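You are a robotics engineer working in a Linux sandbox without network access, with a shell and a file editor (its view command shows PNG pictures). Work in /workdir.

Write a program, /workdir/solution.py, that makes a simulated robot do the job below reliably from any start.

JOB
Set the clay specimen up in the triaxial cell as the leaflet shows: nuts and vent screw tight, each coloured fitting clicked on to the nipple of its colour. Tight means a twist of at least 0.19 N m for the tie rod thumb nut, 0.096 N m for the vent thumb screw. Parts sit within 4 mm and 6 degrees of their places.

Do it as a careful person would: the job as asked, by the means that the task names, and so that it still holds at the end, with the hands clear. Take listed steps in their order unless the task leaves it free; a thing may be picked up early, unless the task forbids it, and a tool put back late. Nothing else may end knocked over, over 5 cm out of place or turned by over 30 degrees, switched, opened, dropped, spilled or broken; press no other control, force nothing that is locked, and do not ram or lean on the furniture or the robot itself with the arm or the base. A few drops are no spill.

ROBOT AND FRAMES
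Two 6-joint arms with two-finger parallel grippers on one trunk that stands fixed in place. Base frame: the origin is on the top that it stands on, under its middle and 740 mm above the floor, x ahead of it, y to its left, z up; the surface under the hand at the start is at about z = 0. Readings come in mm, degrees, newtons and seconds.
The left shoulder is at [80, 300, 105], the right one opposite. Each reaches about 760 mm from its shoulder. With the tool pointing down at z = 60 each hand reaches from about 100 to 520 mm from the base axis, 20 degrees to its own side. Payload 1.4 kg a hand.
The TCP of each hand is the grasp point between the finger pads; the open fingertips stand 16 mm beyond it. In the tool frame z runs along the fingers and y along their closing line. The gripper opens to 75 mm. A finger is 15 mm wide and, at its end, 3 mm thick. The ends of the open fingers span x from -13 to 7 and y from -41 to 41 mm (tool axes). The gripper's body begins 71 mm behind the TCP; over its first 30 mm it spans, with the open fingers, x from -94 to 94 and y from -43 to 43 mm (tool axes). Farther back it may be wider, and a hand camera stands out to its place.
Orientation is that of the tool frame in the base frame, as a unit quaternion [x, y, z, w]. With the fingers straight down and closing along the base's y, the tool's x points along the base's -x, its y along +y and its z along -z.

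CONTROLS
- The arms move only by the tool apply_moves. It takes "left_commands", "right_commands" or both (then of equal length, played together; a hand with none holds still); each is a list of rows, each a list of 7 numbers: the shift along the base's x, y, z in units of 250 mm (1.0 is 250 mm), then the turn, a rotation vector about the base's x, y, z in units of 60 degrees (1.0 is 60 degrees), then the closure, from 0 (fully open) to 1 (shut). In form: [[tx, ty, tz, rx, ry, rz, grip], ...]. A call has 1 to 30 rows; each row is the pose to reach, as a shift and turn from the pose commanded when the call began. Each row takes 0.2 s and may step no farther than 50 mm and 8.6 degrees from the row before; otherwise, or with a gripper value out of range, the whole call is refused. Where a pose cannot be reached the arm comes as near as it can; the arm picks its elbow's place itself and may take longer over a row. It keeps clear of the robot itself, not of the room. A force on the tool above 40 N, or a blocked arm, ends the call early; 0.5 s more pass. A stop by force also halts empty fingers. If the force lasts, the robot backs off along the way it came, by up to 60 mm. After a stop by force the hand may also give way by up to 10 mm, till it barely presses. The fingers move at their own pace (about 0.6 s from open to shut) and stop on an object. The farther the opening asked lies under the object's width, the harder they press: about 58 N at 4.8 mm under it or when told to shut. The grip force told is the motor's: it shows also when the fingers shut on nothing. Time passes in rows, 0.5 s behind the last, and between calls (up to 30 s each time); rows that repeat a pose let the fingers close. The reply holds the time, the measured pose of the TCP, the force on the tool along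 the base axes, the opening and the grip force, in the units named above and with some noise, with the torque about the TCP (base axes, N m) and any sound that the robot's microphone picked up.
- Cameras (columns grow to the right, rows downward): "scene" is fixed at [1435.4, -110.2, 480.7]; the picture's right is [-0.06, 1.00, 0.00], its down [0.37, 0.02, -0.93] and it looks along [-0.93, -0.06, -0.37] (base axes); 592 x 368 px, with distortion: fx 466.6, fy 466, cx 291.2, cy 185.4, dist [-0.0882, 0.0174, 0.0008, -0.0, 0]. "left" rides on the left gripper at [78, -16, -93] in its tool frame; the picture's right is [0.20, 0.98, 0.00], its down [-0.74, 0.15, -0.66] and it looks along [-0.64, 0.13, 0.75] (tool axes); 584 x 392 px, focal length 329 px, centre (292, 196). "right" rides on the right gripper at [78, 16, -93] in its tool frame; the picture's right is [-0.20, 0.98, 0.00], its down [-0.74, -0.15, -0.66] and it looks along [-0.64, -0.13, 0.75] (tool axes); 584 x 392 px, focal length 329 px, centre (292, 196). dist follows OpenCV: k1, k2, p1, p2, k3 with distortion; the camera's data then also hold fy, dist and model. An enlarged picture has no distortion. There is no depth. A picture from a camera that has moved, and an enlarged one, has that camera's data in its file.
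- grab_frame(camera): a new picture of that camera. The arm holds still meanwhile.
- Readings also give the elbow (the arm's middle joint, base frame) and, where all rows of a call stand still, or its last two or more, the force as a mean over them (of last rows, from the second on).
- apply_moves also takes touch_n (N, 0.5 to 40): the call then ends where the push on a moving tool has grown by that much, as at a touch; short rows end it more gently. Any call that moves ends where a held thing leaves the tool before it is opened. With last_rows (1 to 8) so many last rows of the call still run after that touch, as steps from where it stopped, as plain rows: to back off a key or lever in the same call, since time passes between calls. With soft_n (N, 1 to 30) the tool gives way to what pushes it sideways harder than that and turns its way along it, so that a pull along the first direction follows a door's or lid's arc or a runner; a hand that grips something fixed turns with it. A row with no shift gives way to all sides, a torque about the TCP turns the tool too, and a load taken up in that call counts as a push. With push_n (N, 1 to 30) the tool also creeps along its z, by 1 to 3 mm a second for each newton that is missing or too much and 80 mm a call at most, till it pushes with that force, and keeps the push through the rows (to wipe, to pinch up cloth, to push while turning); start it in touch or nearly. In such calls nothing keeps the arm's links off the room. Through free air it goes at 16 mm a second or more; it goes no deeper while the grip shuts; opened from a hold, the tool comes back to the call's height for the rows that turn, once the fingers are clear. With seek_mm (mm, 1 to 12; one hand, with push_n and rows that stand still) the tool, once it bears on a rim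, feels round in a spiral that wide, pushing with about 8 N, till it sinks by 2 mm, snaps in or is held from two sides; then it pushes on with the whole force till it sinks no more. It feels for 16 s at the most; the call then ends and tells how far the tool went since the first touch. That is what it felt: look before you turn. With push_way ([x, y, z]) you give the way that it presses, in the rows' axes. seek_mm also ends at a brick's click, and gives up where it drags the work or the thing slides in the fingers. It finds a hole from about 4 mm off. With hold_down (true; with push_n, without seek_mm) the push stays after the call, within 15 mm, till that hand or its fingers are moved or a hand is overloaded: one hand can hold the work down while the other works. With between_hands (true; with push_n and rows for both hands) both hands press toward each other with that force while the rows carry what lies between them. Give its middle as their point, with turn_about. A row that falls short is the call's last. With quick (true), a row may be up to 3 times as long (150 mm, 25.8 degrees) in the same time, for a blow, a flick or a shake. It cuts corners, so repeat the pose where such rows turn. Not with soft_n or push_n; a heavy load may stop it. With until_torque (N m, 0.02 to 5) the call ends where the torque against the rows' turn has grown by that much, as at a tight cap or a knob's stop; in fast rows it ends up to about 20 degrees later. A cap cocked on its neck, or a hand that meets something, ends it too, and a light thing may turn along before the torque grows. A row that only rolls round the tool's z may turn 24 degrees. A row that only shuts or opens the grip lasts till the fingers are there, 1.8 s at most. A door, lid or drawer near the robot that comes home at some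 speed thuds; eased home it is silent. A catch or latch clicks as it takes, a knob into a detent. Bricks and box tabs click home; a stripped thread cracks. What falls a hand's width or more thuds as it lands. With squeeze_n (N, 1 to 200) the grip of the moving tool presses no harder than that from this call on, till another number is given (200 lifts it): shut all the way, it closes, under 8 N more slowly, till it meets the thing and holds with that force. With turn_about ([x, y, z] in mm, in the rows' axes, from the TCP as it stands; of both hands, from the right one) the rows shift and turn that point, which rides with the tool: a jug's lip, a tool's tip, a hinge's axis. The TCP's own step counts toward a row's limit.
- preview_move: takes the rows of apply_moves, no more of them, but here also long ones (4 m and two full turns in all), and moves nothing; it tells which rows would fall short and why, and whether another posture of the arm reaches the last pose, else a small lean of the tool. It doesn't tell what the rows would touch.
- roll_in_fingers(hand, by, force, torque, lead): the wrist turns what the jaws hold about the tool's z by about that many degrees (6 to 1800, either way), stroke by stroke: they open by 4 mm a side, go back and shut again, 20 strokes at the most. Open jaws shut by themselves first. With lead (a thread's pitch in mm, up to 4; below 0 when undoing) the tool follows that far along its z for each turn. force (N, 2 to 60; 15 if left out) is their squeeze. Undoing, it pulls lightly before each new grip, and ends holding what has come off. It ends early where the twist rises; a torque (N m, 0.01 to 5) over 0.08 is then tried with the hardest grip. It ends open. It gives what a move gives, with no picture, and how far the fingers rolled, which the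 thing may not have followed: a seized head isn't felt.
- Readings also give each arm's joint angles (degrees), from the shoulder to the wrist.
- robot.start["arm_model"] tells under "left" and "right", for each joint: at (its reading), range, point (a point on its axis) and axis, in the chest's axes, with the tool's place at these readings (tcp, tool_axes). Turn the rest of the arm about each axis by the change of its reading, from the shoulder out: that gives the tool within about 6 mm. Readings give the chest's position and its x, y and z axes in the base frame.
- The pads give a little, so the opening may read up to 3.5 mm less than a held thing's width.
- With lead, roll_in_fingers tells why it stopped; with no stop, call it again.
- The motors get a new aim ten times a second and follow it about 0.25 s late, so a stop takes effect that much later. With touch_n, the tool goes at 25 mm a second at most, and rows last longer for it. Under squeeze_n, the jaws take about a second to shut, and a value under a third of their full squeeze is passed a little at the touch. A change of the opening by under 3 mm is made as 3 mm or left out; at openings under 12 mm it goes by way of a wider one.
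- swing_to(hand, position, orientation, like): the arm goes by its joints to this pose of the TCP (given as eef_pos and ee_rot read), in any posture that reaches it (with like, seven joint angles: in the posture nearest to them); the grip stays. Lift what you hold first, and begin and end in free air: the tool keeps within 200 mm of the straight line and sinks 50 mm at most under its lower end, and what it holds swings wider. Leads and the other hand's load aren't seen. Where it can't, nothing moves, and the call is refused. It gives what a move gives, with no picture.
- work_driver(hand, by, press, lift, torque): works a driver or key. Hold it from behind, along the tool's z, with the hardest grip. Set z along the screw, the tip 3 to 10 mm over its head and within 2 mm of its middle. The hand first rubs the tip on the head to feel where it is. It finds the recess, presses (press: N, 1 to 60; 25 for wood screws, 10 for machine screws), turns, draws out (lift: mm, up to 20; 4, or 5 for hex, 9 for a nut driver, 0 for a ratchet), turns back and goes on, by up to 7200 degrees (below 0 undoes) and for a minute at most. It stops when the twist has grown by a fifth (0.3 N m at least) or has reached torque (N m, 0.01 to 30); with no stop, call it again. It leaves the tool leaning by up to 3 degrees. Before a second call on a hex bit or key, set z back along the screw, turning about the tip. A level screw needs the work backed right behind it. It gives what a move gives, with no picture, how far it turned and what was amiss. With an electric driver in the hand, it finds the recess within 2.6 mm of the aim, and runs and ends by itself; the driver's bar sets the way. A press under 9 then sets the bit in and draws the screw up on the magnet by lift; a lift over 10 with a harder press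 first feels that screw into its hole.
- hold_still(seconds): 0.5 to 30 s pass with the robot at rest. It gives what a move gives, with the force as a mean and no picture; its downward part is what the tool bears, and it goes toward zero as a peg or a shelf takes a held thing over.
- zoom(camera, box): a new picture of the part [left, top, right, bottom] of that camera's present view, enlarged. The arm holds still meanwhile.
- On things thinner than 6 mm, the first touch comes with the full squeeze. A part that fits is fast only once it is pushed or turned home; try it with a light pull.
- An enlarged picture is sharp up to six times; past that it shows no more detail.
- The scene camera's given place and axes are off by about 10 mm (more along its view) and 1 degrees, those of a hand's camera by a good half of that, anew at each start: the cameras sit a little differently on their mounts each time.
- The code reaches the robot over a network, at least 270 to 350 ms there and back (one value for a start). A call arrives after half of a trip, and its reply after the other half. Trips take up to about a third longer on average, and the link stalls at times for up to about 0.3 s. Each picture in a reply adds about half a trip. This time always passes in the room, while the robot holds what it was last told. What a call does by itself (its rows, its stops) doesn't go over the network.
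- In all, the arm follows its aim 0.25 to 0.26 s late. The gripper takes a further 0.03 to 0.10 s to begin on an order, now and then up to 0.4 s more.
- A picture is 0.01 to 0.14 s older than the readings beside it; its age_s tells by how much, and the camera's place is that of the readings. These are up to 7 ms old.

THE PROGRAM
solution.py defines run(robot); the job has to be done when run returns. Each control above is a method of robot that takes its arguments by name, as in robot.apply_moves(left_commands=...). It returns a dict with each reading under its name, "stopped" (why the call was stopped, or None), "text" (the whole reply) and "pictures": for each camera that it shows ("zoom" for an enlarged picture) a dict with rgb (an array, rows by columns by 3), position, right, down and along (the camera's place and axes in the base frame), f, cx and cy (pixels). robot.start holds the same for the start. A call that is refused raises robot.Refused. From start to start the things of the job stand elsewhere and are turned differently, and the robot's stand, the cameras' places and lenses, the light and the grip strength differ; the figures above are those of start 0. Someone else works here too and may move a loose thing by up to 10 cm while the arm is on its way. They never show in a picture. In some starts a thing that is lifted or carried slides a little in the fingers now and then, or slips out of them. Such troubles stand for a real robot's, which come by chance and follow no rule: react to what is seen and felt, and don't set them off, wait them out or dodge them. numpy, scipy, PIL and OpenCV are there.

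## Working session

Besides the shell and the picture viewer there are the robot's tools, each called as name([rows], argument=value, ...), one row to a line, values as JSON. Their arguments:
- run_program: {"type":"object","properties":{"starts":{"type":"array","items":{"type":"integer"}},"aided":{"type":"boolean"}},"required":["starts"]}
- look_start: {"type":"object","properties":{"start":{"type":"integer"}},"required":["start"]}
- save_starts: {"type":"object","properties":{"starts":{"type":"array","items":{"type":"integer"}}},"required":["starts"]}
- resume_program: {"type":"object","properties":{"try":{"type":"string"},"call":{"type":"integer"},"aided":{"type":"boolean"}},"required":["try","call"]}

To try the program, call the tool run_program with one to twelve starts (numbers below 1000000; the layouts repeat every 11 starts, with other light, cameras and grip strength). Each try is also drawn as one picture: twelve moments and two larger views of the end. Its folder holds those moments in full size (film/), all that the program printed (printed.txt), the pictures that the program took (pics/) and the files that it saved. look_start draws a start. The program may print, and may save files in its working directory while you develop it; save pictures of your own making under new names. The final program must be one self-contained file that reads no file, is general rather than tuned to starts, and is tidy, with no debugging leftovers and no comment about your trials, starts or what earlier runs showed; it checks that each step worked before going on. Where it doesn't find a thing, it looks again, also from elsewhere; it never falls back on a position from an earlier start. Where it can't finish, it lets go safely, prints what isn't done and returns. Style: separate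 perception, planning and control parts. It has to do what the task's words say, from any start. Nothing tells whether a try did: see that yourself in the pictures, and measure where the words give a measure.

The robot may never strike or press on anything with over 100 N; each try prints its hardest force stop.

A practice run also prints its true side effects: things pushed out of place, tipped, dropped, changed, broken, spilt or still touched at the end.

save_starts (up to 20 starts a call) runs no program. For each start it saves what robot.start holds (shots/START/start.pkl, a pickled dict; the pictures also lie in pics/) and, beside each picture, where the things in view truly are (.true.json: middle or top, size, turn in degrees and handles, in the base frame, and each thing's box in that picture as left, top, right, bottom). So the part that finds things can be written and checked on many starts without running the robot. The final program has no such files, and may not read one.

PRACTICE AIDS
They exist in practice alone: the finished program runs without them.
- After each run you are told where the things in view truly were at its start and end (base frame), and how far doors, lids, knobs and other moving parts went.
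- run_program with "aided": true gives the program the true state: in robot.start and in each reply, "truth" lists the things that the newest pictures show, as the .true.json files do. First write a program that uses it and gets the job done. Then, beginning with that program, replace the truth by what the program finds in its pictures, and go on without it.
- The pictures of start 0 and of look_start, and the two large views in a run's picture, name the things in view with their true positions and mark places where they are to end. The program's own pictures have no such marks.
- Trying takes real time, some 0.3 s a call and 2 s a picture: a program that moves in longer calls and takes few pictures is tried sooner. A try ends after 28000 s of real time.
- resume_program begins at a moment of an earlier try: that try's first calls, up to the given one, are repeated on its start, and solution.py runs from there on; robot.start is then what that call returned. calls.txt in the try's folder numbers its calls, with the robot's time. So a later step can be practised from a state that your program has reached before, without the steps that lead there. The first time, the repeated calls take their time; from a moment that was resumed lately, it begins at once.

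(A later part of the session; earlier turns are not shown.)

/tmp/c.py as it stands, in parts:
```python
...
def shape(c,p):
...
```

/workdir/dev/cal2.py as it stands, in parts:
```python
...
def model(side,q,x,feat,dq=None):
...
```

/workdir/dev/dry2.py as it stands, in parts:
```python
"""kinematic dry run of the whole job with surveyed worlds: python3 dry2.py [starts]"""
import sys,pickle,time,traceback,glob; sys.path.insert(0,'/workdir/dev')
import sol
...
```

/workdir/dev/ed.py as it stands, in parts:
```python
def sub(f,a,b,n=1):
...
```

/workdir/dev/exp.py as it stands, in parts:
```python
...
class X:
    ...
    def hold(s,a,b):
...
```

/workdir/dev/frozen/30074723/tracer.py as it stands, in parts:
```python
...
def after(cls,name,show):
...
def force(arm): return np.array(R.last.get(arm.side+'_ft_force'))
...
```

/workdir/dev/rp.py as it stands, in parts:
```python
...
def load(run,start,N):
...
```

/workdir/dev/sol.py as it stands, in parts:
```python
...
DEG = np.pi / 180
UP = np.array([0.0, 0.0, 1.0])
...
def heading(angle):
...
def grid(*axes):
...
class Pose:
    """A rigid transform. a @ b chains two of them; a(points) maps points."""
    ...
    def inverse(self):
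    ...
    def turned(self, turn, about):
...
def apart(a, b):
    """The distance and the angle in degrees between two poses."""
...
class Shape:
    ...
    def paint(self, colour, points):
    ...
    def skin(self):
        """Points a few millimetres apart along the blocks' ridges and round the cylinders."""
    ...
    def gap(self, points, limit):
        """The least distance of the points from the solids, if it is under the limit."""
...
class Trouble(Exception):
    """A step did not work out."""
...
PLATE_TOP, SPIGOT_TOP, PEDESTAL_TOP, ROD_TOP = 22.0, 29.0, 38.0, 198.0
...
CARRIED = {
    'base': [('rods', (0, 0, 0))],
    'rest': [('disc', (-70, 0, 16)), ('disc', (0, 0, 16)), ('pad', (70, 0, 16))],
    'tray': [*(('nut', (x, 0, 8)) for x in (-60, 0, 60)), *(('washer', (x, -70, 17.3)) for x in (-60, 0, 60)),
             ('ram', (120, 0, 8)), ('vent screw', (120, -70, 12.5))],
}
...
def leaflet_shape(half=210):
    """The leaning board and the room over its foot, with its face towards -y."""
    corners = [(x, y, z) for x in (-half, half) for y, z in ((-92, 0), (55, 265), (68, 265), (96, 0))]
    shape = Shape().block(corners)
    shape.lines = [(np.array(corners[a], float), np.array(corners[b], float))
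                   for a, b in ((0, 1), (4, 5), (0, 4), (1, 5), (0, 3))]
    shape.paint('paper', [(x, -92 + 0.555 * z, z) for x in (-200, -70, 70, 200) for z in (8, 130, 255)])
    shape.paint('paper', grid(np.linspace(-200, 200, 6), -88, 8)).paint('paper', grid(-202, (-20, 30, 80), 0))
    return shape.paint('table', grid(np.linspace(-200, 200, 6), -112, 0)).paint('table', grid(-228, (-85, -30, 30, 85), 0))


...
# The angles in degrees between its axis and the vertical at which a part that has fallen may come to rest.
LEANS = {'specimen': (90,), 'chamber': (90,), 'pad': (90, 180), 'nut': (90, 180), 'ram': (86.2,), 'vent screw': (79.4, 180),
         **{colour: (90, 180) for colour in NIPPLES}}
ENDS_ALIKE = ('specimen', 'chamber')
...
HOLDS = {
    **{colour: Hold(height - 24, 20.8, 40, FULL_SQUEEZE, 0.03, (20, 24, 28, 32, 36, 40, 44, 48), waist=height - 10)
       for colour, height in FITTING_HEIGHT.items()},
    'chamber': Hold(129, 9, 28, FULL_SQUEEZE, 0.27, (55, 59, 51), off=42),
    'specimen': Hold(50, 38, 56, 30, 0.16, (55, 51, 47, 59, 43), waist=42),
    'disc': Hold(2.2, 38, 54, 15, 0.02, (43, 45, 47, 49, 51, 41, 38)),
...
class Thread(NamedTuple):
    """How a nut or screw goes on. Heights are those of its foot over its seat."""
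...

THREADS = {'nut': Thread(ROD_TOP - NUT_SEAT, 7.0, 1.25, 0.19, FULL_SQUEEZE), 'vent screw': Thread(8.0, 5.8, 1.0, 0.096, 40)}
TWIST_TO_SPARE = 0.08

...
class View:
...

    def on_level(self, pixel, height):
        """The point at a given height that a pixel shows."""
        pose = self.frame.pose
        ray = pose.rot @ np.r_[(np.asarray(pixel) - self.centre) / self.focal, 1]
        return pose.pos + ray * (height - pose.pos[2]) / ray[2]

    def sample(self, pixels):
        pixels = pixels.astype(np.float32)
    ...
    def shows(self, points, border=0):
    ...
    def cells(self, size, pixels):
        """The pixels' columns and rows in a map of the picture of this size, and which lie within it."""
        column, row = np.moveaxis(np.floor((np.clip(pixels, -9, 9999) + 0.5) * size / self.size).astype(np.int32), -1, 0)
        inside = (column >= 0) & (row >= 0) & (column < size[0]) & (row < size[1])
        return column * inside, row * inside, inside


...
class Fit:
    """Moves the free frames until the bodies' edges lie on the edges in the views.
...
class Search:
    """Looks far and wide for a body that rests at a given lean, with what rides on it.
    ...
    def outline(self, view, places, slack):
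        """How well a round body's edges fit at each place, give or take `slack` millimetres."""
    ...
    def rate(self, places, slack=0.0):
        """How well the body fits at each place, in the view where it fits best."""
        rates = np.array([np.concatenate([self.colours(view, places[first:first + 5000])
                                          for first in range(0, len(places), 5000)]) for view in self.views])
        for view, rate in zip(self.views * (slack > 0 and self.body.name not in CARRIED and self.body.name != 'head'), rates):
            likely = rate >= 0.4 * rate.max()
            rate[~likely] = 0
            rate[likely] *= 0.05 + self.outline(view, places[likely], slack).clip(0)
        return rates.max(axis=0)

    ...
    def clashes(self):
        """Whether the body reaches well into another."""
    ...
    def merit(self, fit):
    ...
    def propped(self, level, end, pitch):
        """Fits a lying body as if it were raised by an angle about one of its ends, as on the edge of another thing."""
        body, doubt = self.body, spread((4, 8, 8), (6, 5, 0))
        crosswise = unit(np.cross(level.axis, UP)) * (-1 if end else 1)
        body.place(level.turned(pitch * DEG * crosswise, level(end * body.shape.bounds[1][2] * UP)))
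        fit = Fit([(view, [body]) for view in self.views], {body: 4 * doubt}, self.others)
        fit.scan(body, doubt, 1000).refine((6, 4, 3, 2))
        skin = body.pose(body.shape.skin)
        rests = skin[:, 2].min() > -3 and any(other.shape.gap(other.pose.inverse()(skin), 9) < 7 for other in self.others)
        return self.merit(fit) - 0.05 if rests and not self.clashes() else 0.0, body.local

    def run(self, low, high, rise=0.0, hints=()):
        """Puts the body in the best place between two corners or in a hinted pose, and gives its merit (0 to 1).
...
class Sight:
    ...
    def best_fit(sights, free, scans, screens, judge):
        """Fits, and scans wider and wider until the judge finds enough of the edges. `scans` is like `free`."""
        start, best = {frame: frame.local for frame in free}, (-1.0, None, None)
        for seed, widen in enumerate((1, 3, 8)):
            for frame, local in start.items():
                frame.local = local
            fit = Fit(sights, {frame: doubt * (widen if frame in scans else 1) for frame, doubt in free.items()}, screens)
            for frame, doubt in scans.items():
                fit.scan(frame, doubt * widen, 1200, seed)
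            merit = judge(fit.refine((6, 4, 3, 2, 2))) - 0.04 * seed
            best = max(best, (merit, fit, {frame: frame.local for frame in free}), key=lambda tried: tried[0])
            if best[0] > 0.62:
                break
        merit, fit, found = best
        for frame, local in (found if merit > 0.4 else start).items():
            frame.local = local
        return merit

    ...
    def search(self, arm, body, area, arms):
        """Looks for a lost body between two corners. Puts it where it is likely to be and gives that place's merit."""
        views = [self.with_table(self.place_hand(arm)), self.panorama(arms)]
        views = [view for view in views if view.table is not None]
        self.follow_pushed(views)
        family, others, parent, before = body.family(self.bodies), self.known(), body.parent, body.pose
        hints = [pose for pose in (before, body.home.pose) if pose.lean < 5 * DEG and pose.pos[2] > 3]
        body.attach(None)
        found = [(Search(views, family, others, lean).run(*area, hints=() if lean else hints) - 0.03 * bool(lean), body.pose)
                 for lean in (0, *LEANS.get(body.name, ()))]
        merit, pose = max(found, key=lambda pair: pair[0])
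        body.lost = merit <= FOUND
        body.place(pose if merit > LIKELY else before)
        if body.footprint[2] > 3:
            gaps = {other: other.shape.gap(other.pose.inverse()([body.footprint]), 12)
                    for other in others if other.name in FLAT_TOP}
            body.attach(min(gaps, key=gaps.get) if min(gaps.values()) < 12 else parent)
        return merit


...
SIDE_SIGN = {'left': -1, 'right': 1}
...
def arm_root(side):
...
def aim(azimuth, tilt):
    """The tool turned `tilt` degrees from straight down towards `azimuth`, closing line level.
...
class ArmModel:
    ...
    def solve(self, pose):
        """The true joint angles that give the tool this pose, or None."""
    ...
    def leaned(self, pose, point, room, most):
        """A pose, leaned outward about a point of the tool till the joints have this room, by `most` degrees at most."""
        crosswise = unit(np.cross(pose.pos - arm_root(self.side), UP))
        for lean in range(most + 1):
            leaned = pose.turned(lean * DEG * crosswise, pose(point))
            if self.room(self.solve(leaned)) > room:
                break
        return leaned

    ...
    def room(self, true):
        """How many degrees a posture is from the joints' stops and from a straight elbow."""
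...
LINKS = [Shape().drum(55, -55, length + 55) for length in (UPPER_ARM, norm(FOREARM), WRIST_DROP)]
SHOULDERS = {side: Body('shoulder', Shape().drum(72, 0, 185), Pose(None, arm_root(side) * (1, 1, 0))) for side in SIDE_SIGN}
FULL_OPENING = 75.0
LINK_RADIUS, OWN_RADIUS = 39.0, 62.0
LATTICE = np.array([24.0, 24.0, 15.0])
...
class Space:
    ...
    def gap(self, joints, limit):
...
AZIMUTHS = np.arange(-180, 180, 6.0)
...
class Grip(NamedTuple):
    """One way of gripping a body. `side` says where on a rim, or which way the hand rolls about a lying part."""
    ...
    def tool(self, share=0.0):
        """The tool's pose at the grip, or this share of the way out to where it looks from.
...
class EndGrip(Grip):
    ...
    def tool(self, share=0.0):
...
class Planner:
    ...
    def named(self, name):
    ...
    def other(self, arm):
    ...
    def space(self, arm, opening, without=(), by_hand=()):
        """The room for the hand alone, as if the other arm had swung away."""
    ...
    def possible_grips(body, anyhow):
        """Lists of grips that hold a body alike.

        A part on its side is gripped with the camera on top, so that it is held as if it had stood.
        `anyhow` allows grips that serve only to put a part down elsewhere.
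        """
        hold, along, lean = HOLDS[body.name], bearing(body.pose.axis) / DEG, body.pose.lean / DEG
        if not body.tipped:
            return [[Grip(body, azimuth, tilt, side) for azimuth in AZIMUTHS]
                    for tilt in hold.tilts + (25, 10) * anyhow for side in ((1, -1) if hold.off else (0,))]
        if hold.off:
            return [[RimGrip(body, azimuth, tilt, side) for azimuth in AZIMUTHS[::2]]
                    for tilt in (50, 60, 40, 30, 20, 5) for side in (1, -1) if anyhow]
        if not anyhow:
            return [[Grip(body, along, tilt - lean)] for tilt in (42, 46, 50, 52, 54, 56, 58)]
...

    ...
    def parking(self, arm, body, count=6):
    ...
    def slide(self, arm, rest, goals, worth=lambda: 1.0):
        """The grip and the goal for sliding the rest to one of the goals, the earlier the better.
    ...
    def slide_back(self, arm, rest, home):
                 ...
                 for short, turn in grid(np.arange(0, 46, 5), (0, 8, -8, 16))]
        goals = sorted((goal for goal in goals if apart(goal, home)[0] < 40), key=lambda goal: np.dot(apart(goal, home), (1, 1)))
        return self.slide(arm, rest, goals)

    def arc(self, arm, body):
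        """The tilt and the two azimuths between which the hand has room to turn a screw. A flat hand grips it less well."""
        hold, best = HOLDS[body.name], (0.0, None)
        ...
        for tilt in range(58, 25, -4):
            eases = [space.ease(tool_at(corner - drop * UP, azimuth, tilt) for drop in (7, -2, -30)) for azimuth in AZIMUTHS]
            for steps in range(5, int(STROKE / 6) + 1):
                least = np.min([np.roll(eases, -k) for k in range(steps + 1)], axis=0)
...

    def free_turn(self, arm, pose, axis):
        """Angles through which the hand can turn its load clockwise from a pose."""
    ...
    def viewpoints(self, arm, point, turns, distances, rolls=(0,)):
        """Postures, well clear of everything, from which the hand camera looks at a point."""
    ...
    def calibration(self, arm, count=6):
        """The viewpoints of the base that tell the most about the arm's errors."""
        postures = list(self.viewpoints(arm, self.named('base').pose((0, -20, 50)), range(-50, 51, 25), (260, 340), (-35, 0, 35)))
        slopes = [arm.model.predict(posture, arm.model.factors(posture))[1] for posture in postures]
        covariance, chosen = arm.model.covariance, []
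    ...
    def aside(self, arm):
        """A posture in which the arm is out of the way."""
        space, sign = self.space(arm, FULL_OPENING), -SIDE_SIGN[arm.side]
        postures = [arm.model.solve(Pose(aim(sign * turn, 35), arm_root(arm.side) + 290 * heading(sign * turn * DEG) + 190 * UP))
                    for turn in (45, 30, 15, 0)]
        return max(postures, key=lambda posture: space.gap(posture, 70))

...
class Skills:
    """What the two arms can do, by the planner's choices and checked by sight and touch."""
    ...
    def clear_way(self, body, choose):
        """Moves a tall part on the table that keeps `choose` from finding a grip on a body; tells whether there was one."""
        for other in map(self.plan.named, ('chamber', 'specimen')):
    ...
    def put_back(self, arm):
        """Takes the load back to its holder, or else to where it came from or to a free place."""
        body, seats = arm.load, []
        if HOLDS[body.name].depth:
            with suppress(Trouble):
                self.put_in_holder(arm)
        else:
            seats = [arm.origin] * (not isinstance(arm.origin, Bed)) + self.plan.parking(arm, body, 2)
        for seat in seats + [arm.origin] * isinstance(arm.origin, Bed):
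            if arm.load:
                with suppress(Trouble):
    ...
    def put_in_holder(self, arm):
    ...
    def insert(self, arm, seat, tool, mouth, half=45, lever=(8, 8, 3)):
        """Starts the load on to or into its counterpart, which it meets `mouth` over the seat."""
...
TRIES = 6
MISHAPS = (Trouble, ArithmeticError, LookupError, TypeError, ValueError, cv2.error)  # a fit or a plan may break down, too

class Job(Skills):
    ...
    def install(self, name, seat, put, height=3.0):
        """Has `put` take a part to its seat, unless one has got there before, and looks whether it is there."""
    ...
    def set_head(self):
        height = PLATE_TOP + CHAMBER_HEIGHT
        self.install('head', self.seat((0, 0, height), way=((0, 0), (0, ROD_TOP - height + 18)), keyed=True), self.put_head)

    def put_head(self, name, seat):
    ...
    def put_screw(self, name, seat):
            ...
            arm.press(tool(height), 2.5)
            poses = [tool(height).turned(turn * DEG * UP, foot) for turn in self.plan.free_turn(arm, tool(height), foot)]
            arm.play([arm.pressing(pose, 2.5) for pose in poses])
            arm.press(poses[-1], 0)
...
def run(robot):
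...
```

```bash
cd /workdir/dev; export OMP_NUM_THREADS=1; cat > e1.py <<'E'
import sys; sys.path.insert(0,'/workdir/dev')
from ed import sub
sub('d_fit.py','''    def on_level(self, pixel, height):
        """The point at a given height that a pixel shows."""
        pose = self.frame.pose
        ray = pose.rot @ np.r_[(np.asarray(pixel) - self.centre) / self.focal, 1]
        return pose.pos + ray * (height - pose.pos[2]) / ray[2]

''','')
sub('b_parts.py',"""    return shape.paint('table', grid(np.linspace(-200, 200, 6), -112, 0)).paint('table', grid(-228, (-85, -30, 30, 85), 0))""",
"""    shape.paint('table', grid(np.linspace(-200, 200, 6), -112, 0))
    return shape.paint('table', grid(-228, (-85, -30, 30, 85), 0))""")
sub('b_parts.py',"""'ram': (86.2,), 'vent screw': (79.4, 180),
         **{colour""","""'ram': (86.2,),
         'vent screw': (79.4, 180), **{colour""")
sub('b_parts.py',"""FULL_SQUEEZE), 'vent screw': Thread(""","""FULL_SQUEEZE),
           'vent screw': Thread(""")
sub('d_fit.py',"""        column, row = np.moveaxis(np.floor((np.clip(pixels, -9, 9999) + 0.5) * size / self.size).astype(np.int32), -1, 0)
""","""        scaled = (np.clip(pixels, -9, 9999) + 0.5) * size / self.size
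        column, row = np.moveaxis(np.floor(scaled).astype(np.int32), -1, 0)
""")
sub('d_fit.py',"""        for view, rate in zip(self.views * (slack > 0 and self.body.name not in CARRIED and self.body.name != 'head'), rates):
            likely = rate >= 0.4 * rate.max()
            rate[~likely] = 0
            rate[likely] *= 0.05 + self.outline(view, places[likely], slack).clip(0)
""","""        if slack > 0 and self.body.name not in (*CARRIED, 'head'):
            for view, rate in zip(self.views, rates):
                likely = rate >= 0.4 * rate.max()
                rate[~likely] = 0
                rate[likely] *= 0.05 + self.outline(view, places[likely], slack).clip(0)
""")
sub('d_fit.py',"""        rests = skin[:, 2].min() > -3 and any(other.shape.gap(other.pose.inverse()(skin), 9) < 7 for other in self.others)
        return self.merit(fit) - 0.05 if rests and not self.clashes() else 0.0, body.local
""","""        leans = any(other.shape.gap(other.pose.inverse()(skin), 9) < 7 for other in self.others)
        return self.merit(fit) - 0.05 if leans and skin[:, 2].min() > -3 and not self.clashes() else 0.0, body.local
""")
sub('d_sight.py',"""            fit = Fit(sights, {frame: doubt * (widen if frame in scans else 1) for frame, doubt in free.items()}, screens)
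""","""            fit = Fit(sights, {**free, **{frame: free[frame] * widen for frame in scans}}, screens)
""")
sub('d_sight.py',"""        found = [(Search(views, family, others, lean).run(*area, hints=() if lean else hints) - 0.03 * bool(lean), body.pose)
                 for lean in (0, *LEANS.get(body.name, ()))]
""","""        found = [(Search(views, family, others).run(*area, hints=hints), body.pose)]
        for lean in LEANS.get(body.name, ()):
            found.append((Search(views, family, others, lean).run(*area) - 0.03, body.pose))
""")
sub('f_hand.py','''"""A pose, leaned outward about a point of the tool till the joints have this room, by `most` degrees at most."""''','''"""A pose, leaned outward about a point of the tool by up to `most` degrees till the joints have this room."""''')
sub('g_plan.py',"""(1, 1, 0))) for side in SIDE_SIGN}
FULL""","""(1, 1, 0)))
             for side in SIDE_SIGN}
FULL""")
sub('g_tasks.py',"""        goals = sorted((goal for goal in goals if apart(goal, home)[0] < 40), key=lambda goal: np.dot(apart(goal, home), (1, 1)))
        return self.slide(arm, rest, goals)
""","""        goals.sort(key=lambda goal: sum(apart(goal, home)))
        return self.slide(arm, rest, [goal for goal in goals if apart(goal, home)[0] < 40])
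""")
sub('g_tasks.py','''"""The tilt and the two azimuths between which the hand has room to turn a screw. A flat hand grips it less well."""''','''"""The tilt and the two azimuths between which there is room to turn a screw. A flat hand grips less well."""''')
sub('g_tasks.py',"for drop in (7, -2, -30)) for azimuth in AZIMUTHS]","for drop in (7, -2, -30))\n                     for azimuth in AZIMUTHS]")
sub('g_tasks.py',"""        postures = list(self.viewpoints(arm, self.named('base').pose((0, -20, 50)), range(-50, 51, 25), (260, 340), (-35, 0, 35)))
""","""        point = self.named('base').pose((0, -20, 50))
        postures = list(self.viewpoints(arm, point, range(-50, 51, 25), (260, 340), (-35, 0, 35)))
""")
sub('g_tasks.py',"""        space, sign = self.space(arm, FULL_OPENING), -SIDE_SIGN[arm.side]
        postures = [arm.model.solve(Pose(aim(sign * turn, 35), arm_root(arm.side) + 290 * heading(sign * turn * DEG) + 190 * UP))
                    for turn in (45, 30, 15, 0)]
""","""        space, over_root = self.space(arm, FULL_OPENING), arm_root(arm.side) + 190 * UP
        postures = [arm.model.solve(Pose(aim(turn, 35), over_root + 290 * heading(turn * DEG)))
                    for turn in -SIDE_SIGN[arm.side] * np.array((45, 30, 15, 0))]
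""")
sub('i_skills.py','''"""Moves a tall part on the table that keeps `choose` from finding a grip on a body; tells whether there was one."""''','''"""Moves a tall part that keeps `choose` from finding a grip on a body; tells whether there was one."""''')
sub('j_job.py',"MISHAPS = (Trouble, ArithmeticError, LookupError, TypeError, ValueError, cv2.error)  # a fit or a plan may break down, too","MISHAPS = (Trouble, ArithmeticError, LookupError, TypeError, ValueError, cv2.error)  # a fit or a plan may fail, too")
sub('j_job.py',"""        self.install('head', self.seat((0, 0, height), way=((0, 0), (0, ROD_TOP - height + 18)), keyed=True), self.put_head)
""","""        seat = self.seat((0, 0, height), way=((0, 0), (0, ROD_TOP - height + 18)), keyed=True)
        self.install('head', seat, self.put_head)
""")
sub('j_job.py',"""            poses = [tool(height).turned(turn * DEG * UP, foot) for turn in self.plan.free_turn(arm, tool(height), foot)]
""","""            turns = self.plan.free_turn(arm, tool(height), foot)
            poses = [tool(height).turned(turn * DEG * UP, foot) for turn in turns]
""")
sub('i_skills.py','''        body, seats = arm.load, []
        if HOLDS[body.name].depth:
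            with suppress(Trouble):
                self.put_in_holder(arm)
        else:
            seats = [arm.origin] * (not isinstance(arm.origin, Bed)) + self.plan.parking(arm, body, 2)
        for seat in seats + [arm.origin] * isinstance(arm.origin, Bed):
''','''        body, lay = arm.load, isinstance(arm.origin, Bed)
        if HOLDS[body.name].depth:
            seats = [arm.origin] if lay else []
            with suppress(Trouble):
                self.put_in_holder(arm)
        else:
            spots = self.plan.parking(arm, body, 2)
            seats = [*spots, arm.origin] if lay else [arm.origin, *spots]
        for seat in seats:
''')
sub('g_tasks.py',"""            return [[Grip(body, azimuth, tilt, side) for azimuth in AZIMUTHS]
                    for tilt in hold.tilts + (25, 10) * anyhow for side in ((1, -1) if hold.off else (0,))]
""","""            tilts, sides = (*hold.tilts, 25, 10) if anyhow else hold.tilts, (1, -1) if hold.off else (0,)
            return [[Grip(body, azimuth, tilt, side) for azimuth in AZIMUTHS] for tilt in tilts for side in sides]
""")
E
python3 e1.py; cd ..; python3 dev/build.py; awk 'length>120{print FILENAME":"FNR": "$0}' src/*.py; cd dev; python3 dry2.py 11 | tail -3; python3 -c "
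import sys; sys.path.insert(0,'/workdir/dev')
import sol,inspect; print(inspect.getsource(sol.apart))"; sed -n 26,148p tracer.py
```

```text
  running the vent screw down: 1s arc(46, -6, 66) <lat None 0s> <ran 3 0s> 
  tightening the vent screw: 1s arc(46, 6, 72) <lat None 0s> <ran 3 0s> arc(46, 6, 72) <lat None 0s> <ran 3 0s> 
  cpu 47 sim 1482 calls 786
def apart(a, b):
    """The distance and the angle in degrees between two poses."""
    return norm(a.pos - b.pos), norm(turn_of(a.rot @ b.rot.T)) / DEG

class Pk(pickle.Pickler):
    def persistent_id(s,o):
        if o is R: return('robot',)
        if isinstance(o,Shape): return SID.get(id(o))
        if isinstance(o,np.ndarray) and o.ndim==3 and o.size>1e5: return('img',o.shape)
SID={id(v):(n,k) for n in('SHAPES','FINGERS','PALMS') for k,v in getattr(sol,n).items()}; SID.update({id(v):('LINKS',k) for k,v in enumerate(LINKS)})
def state(args):
    b=io.BytesIO(); Pk(b).dump((J,args)); return b.getvalue()
TN={'base':'cell base','disc':'disc','specimen':'specimen','pad':'pad','chamber':'chamber','head':'head','ram':'ram','nut':'nut','vent screw':'vent','red':'coupler','blue':'coupler','yellow':'sensor'}
def err(b):
    if not R.truth or b.name not in TN: return ''
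    c=[np.array(t['centre'],float) for t in R.truth if TN[b.name] in t['name']]
    h=[t['size'][2] for t in R.truth if TN[b.name] in t['name']]
    if not c: return ''
    p=b.pose((0,-27.5*(b.name=='base'),0)); e=min((p+b.pose.axis*z/2-x for x,z in zip(c,h)),key=norm)
    return f'E{e}'
def six(a,b):
    return f'{b.pos-a.pos}{turn_of(b.rot@a.rot.T)/DEG}'
MER=[]
bf=Sight.best_fit
def best_fit(*a):
    m=bf(*a); MER.append(m); return m
Sight.best_fit=staticmethod(best_fit)
DEPTH=0
def seeing(name):
    f=getattr(Sight,name)
    def g(s,*a,**k):
        global N,DEPTH
        if DEPTH: return f(s,*a,**k)
        N+=1; st=state((name,a,k)); R.pics.clear(); MER.clear(); arm=a[0] if a and name!='survey' else None
        tgt=a[3] if name=='look' and len(a)>3 else a[1] if name=='search' else None
        before={x:x.pose for x in s.bodies}; h0=arm and arm.pose; g0=arm and arm.load and arm.held; t=time.process_time(); DEPTH+=1
        lock=open(f'/workdir/logs/lock{os.getpid()%3}','w')
        if name in('survey','search'): fcntl.flock(lock,fcntl.LOCK_EX)
        try: r=f(s,*a,**k)
        finally: lock.close(); DEPTH-=1; pickle.dump((st,list(R.pics)),open(f'{D}/{N}.pkl','wb'))
        o=f'  {name}#{N} c{R.n} {r if isinstance(r,(bool,np.bool_)) else np.round(r,2) if isinstance(r,float) else ""} {np.round(MER,2).tolist()} {time.process_time()-t:.0f}s'
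        if name in('look','place_hand'): o+=' hand'+six(h0,arm.pose)
        if arm and arm.load: o+=f' grasp{arm.pose.rot@(arm.held.pos-g0.pos)}{arm.pose.rot@turn_of(arm.held.rot@g0.rot.T)/DEG}'+(err(arm.load) if name=='look' else '')
        if tgt: o+=f' {tgt.name}{tgt.pose.pos-before[tgt].pos}{wrap(tgt.pose.yaw-before[tgt].yaw)/DEG:.0f}'+err(tgt)
        if name=='survey': o+=' doubtful '+str([b.name for b in s.bodies if b.lost])+' '+' '.join(b.name+err(b) for b in s.bodies if b.parent is None and b.name in TN)
        log(o); return r
    setattr(Sight,name,g)
for n in('look','in_hand','place_hand','search','survey'): seeing(n)
def after(cls,name,show):
    raw=cls.__dict__[name]; f=getattr(cls,name)
    def g(*a,**k):
        r=f(*a,**k); o=show(a,r)
        if o: log('  '+o)
        return r
    setattr(cls,name,staticmethod(g) if isinstance(raw,staticmethod) else g)
def gs(r): return 'NONE' if r[1] is None else f'{r[0]:.2f} az{r[1].azimuth:.0f} t{r[1].tilt}'
def force(arm): return np.array(R.last.get(arm.side+'_ft_force'))
TR=[]
def tr():
    o=' '.join(TR); TR.clear(); return o
def miss(arm):
    w=arm.model.chain(arm.wanted)[0]; return -arm.miss(w)
after(Arm,'steer',lambda a,r:TR.append('%.1f,%.1f,%.1f'%tuple(miss(a[0]))))
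after(Arm,'settle',lambda a,r:f'settle {r:.1f} '+tr()[-60:])
after(Arm,'grip',lambda a,r:a[1]==0 and f'shut {a[0].opening:.1f} miss{miss(a[0])} F{R.last[a[0].side+"_gripper_force"]}')
after(Arm,'press',lambda a,r:f'press {a[2]} miss{miss(a[0])} F{force(a[0])} tilt{np.arccos(-a[0].pose.axis[2])/DEG:.0f}/{np.arccos(-a[1].axis[2])/DEG:.0f} '+tr())
after(Sight,'centre_on_trunk',lambda a,r:None)
after(Sight,'learn_arm',lambda a,r:f'learnt {r} elbow {a[1].model.elbow_limit:.0f}')
after(Skills,'close_on',lambda a,r:f'close_on {a[2].body.name} az{a[2].azimuth:.0f} t{a[2].tilt} {r}')
after(Skills,'insert',lambda a,r:'insert '+tr())
after(Skills,'feel_for_hole',lambda a,r:f'FEEL {r} miss{miss(a[0])} after '+tr())
after(Skills,'descend',lambda a,r:'descend '+tr())
after(Skills,'stack',lambda a,r:'left '+tr())
after(Skills,'release',lambda a,r:f'released {r.name} at {r.pose.pos} off{r.pose.pos-a[1].pose.pos} t{R.clock:.0f}')
after(Skills,'travel',lambda a,r:f'at {a[1].side[0]}{a[1].pose.pos} miss{miss(a[1])} c{R.n} w{a[1].opening:.1f} '+tr())
after(Skills,'gauge',lambda a,r:f'z {a[2].pose.pos[2]:.2f}')
after(Skills,'tighten',lambda a,r:f'TIGHT {r}')
after(Skills,'put_back',lambda a,r:'PUT BACK')
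after(Sight,'learn_mount',lambda a,r:f'mount {r} '+six(camera_mount(a[0].side),a[0].camera.local))
after(Planner,'slide',lambda a,r:'slide '+gs(r)+(f' {a[2].pose.pos[:2]},{a[2].pose.yaw/DEG:.0f}->{r[2].pos[:2]},{r[2].yaw/DEG:.0f}' if r[2] else ''))
after(Planner,'arc',lambda a,r:f'arc {r and tuple(map(int,r))}')
g0_=Arm.grip
def grip(s,o,*a,**k):
    if sys._getframe(1).f_code.co_name=='tighten' and o: log(f'  twist {s.torque[2]:.2f} miss{miss(s)} az{bearing(ahead(s.pose))/DEG:.0f}')
    return g0_(s,o,*a,**k)
Arm.grip=grip
def carry_out(s,step,*a):
    def f(*a):
        log(f'## {step.__name__}{a} try{s.failures} t{R.clock:.0f} c{R.n} real{time.time()-T0:.0f}')
        open(f'{D}/step{R.n}.pkl','wb').write(state(None))
        try: return step(*a)
        except Trouble as e: log('  !!!',e,'>'.join(f.name for f in traceback.extract_tb(e.__traceback__)[1:] if f.name!='g'),tr()); raise
        except Exception: log('  !!! CRASH',traceback.format_exc()[-900:]); raise
    return co(s,f,*a)
co=Job.carry_out; Job.carry_out=carry_out
ini=Job.__init__
def init(s,r):
    global J
    ini(s,r); J=s
Job.__init__=init
def run(robot,choose=None):
    global LOG,R,T0
    os.makedirs(D,exist_ok=True); LOG=open(D+'/log.txt','w'); R=Proxy(robot); T0=time.time()
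    if choose:
        st=Job.steps; Job.steps=lambda s:choose(s,st(s),START)
    try: sol.run(R)
    except Exception: log(traceback.format_exc()); print('crash')
    log(f'## end t{R.clock:.0f} c{R.n} real{time.time()-T0:.0f} cpu{time.process_time():.0f}')
after(Skills,'make_handy',lambda a,r:'HANDY')
# recovery test: the fingers are opened early in some carries
CH=np.random.default_rng(START); DROP={'armed':False,'row':None,'p':0.0,'n':{}}
pk_=Skills.pick
def pick(s,arm,grip):
    r=pk_(s,arm,grip); b=grip.body; n=DROP['n'].get(id(b),0)
    DROP['armed']=r and b.name!='rest' and n<1 and CH.random()<DROP['p']
    if DROP['armed']: DROP['n'][id(b)]=n+1
    return r
Skills.pick=pick
pl_=Arm.play
def play(s,aims,closures=None,**k):
    if DROP['armed'] and s.load and sys._getframe(2).f_code.co_name=='travel':
        DROP['armed']=False; n=min(int(CH.integers(3,10)),len(aims)); w=s.width; s.width=0
        pl_(s,aims[:n],[s.closure]*max(n-3,0)+[closure_for(w+14)]*min(3,n))
        s.wanted=s.posture; pl_(s,[s.aim]*3); s.grip(0); s.width=w
        log(f'  DROPPED {s.load.name} from {s.load.pose.pos}'); s.feel_load(); return
    return pl_(s,aims,closures,**k)
Arm.play=play
```

```bash
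cd /workdir/dev; cat > ch9.py <<'E'
choose=None
if tracer.START in (413,414,415):
    SEEN=set()
    def once(arm,tag):
        if (arm.load.name,tag) not in SEEN:
            SEEN.add((arm.load.name,tag)); raise Trouble('INJECTED '+arm.load.name)
    cs=Skills.check_seated
    def check_seated(arm,tool,within):
        if within<10 and arm.bound_for.parent is not None and arm.bound_for.parent.name=='base': once(arm,0)
        return cs(arm,tool,within)
    Skills.check_seated=staticmethod(check_seated)
    de=Skills.descend
    def descend(arm,*a,**k):
        de(arm,*a,**k)
        if arm.load.name in('red','washer','nut','vent screw'): once(arm,0)
    Skills.descend=staticmethod(descend)
    tracer.after(Skills,'back_out',lambda a,r:a[0].load and f'BACKED OUT to {a[0].load.pose.pos} F{tracer.force(a[0])}')
E
python3 launch.py ch9.py 2>&1 | tail -2
```

```text
smoke ok
/workdir/dev/frozen/30081613
```

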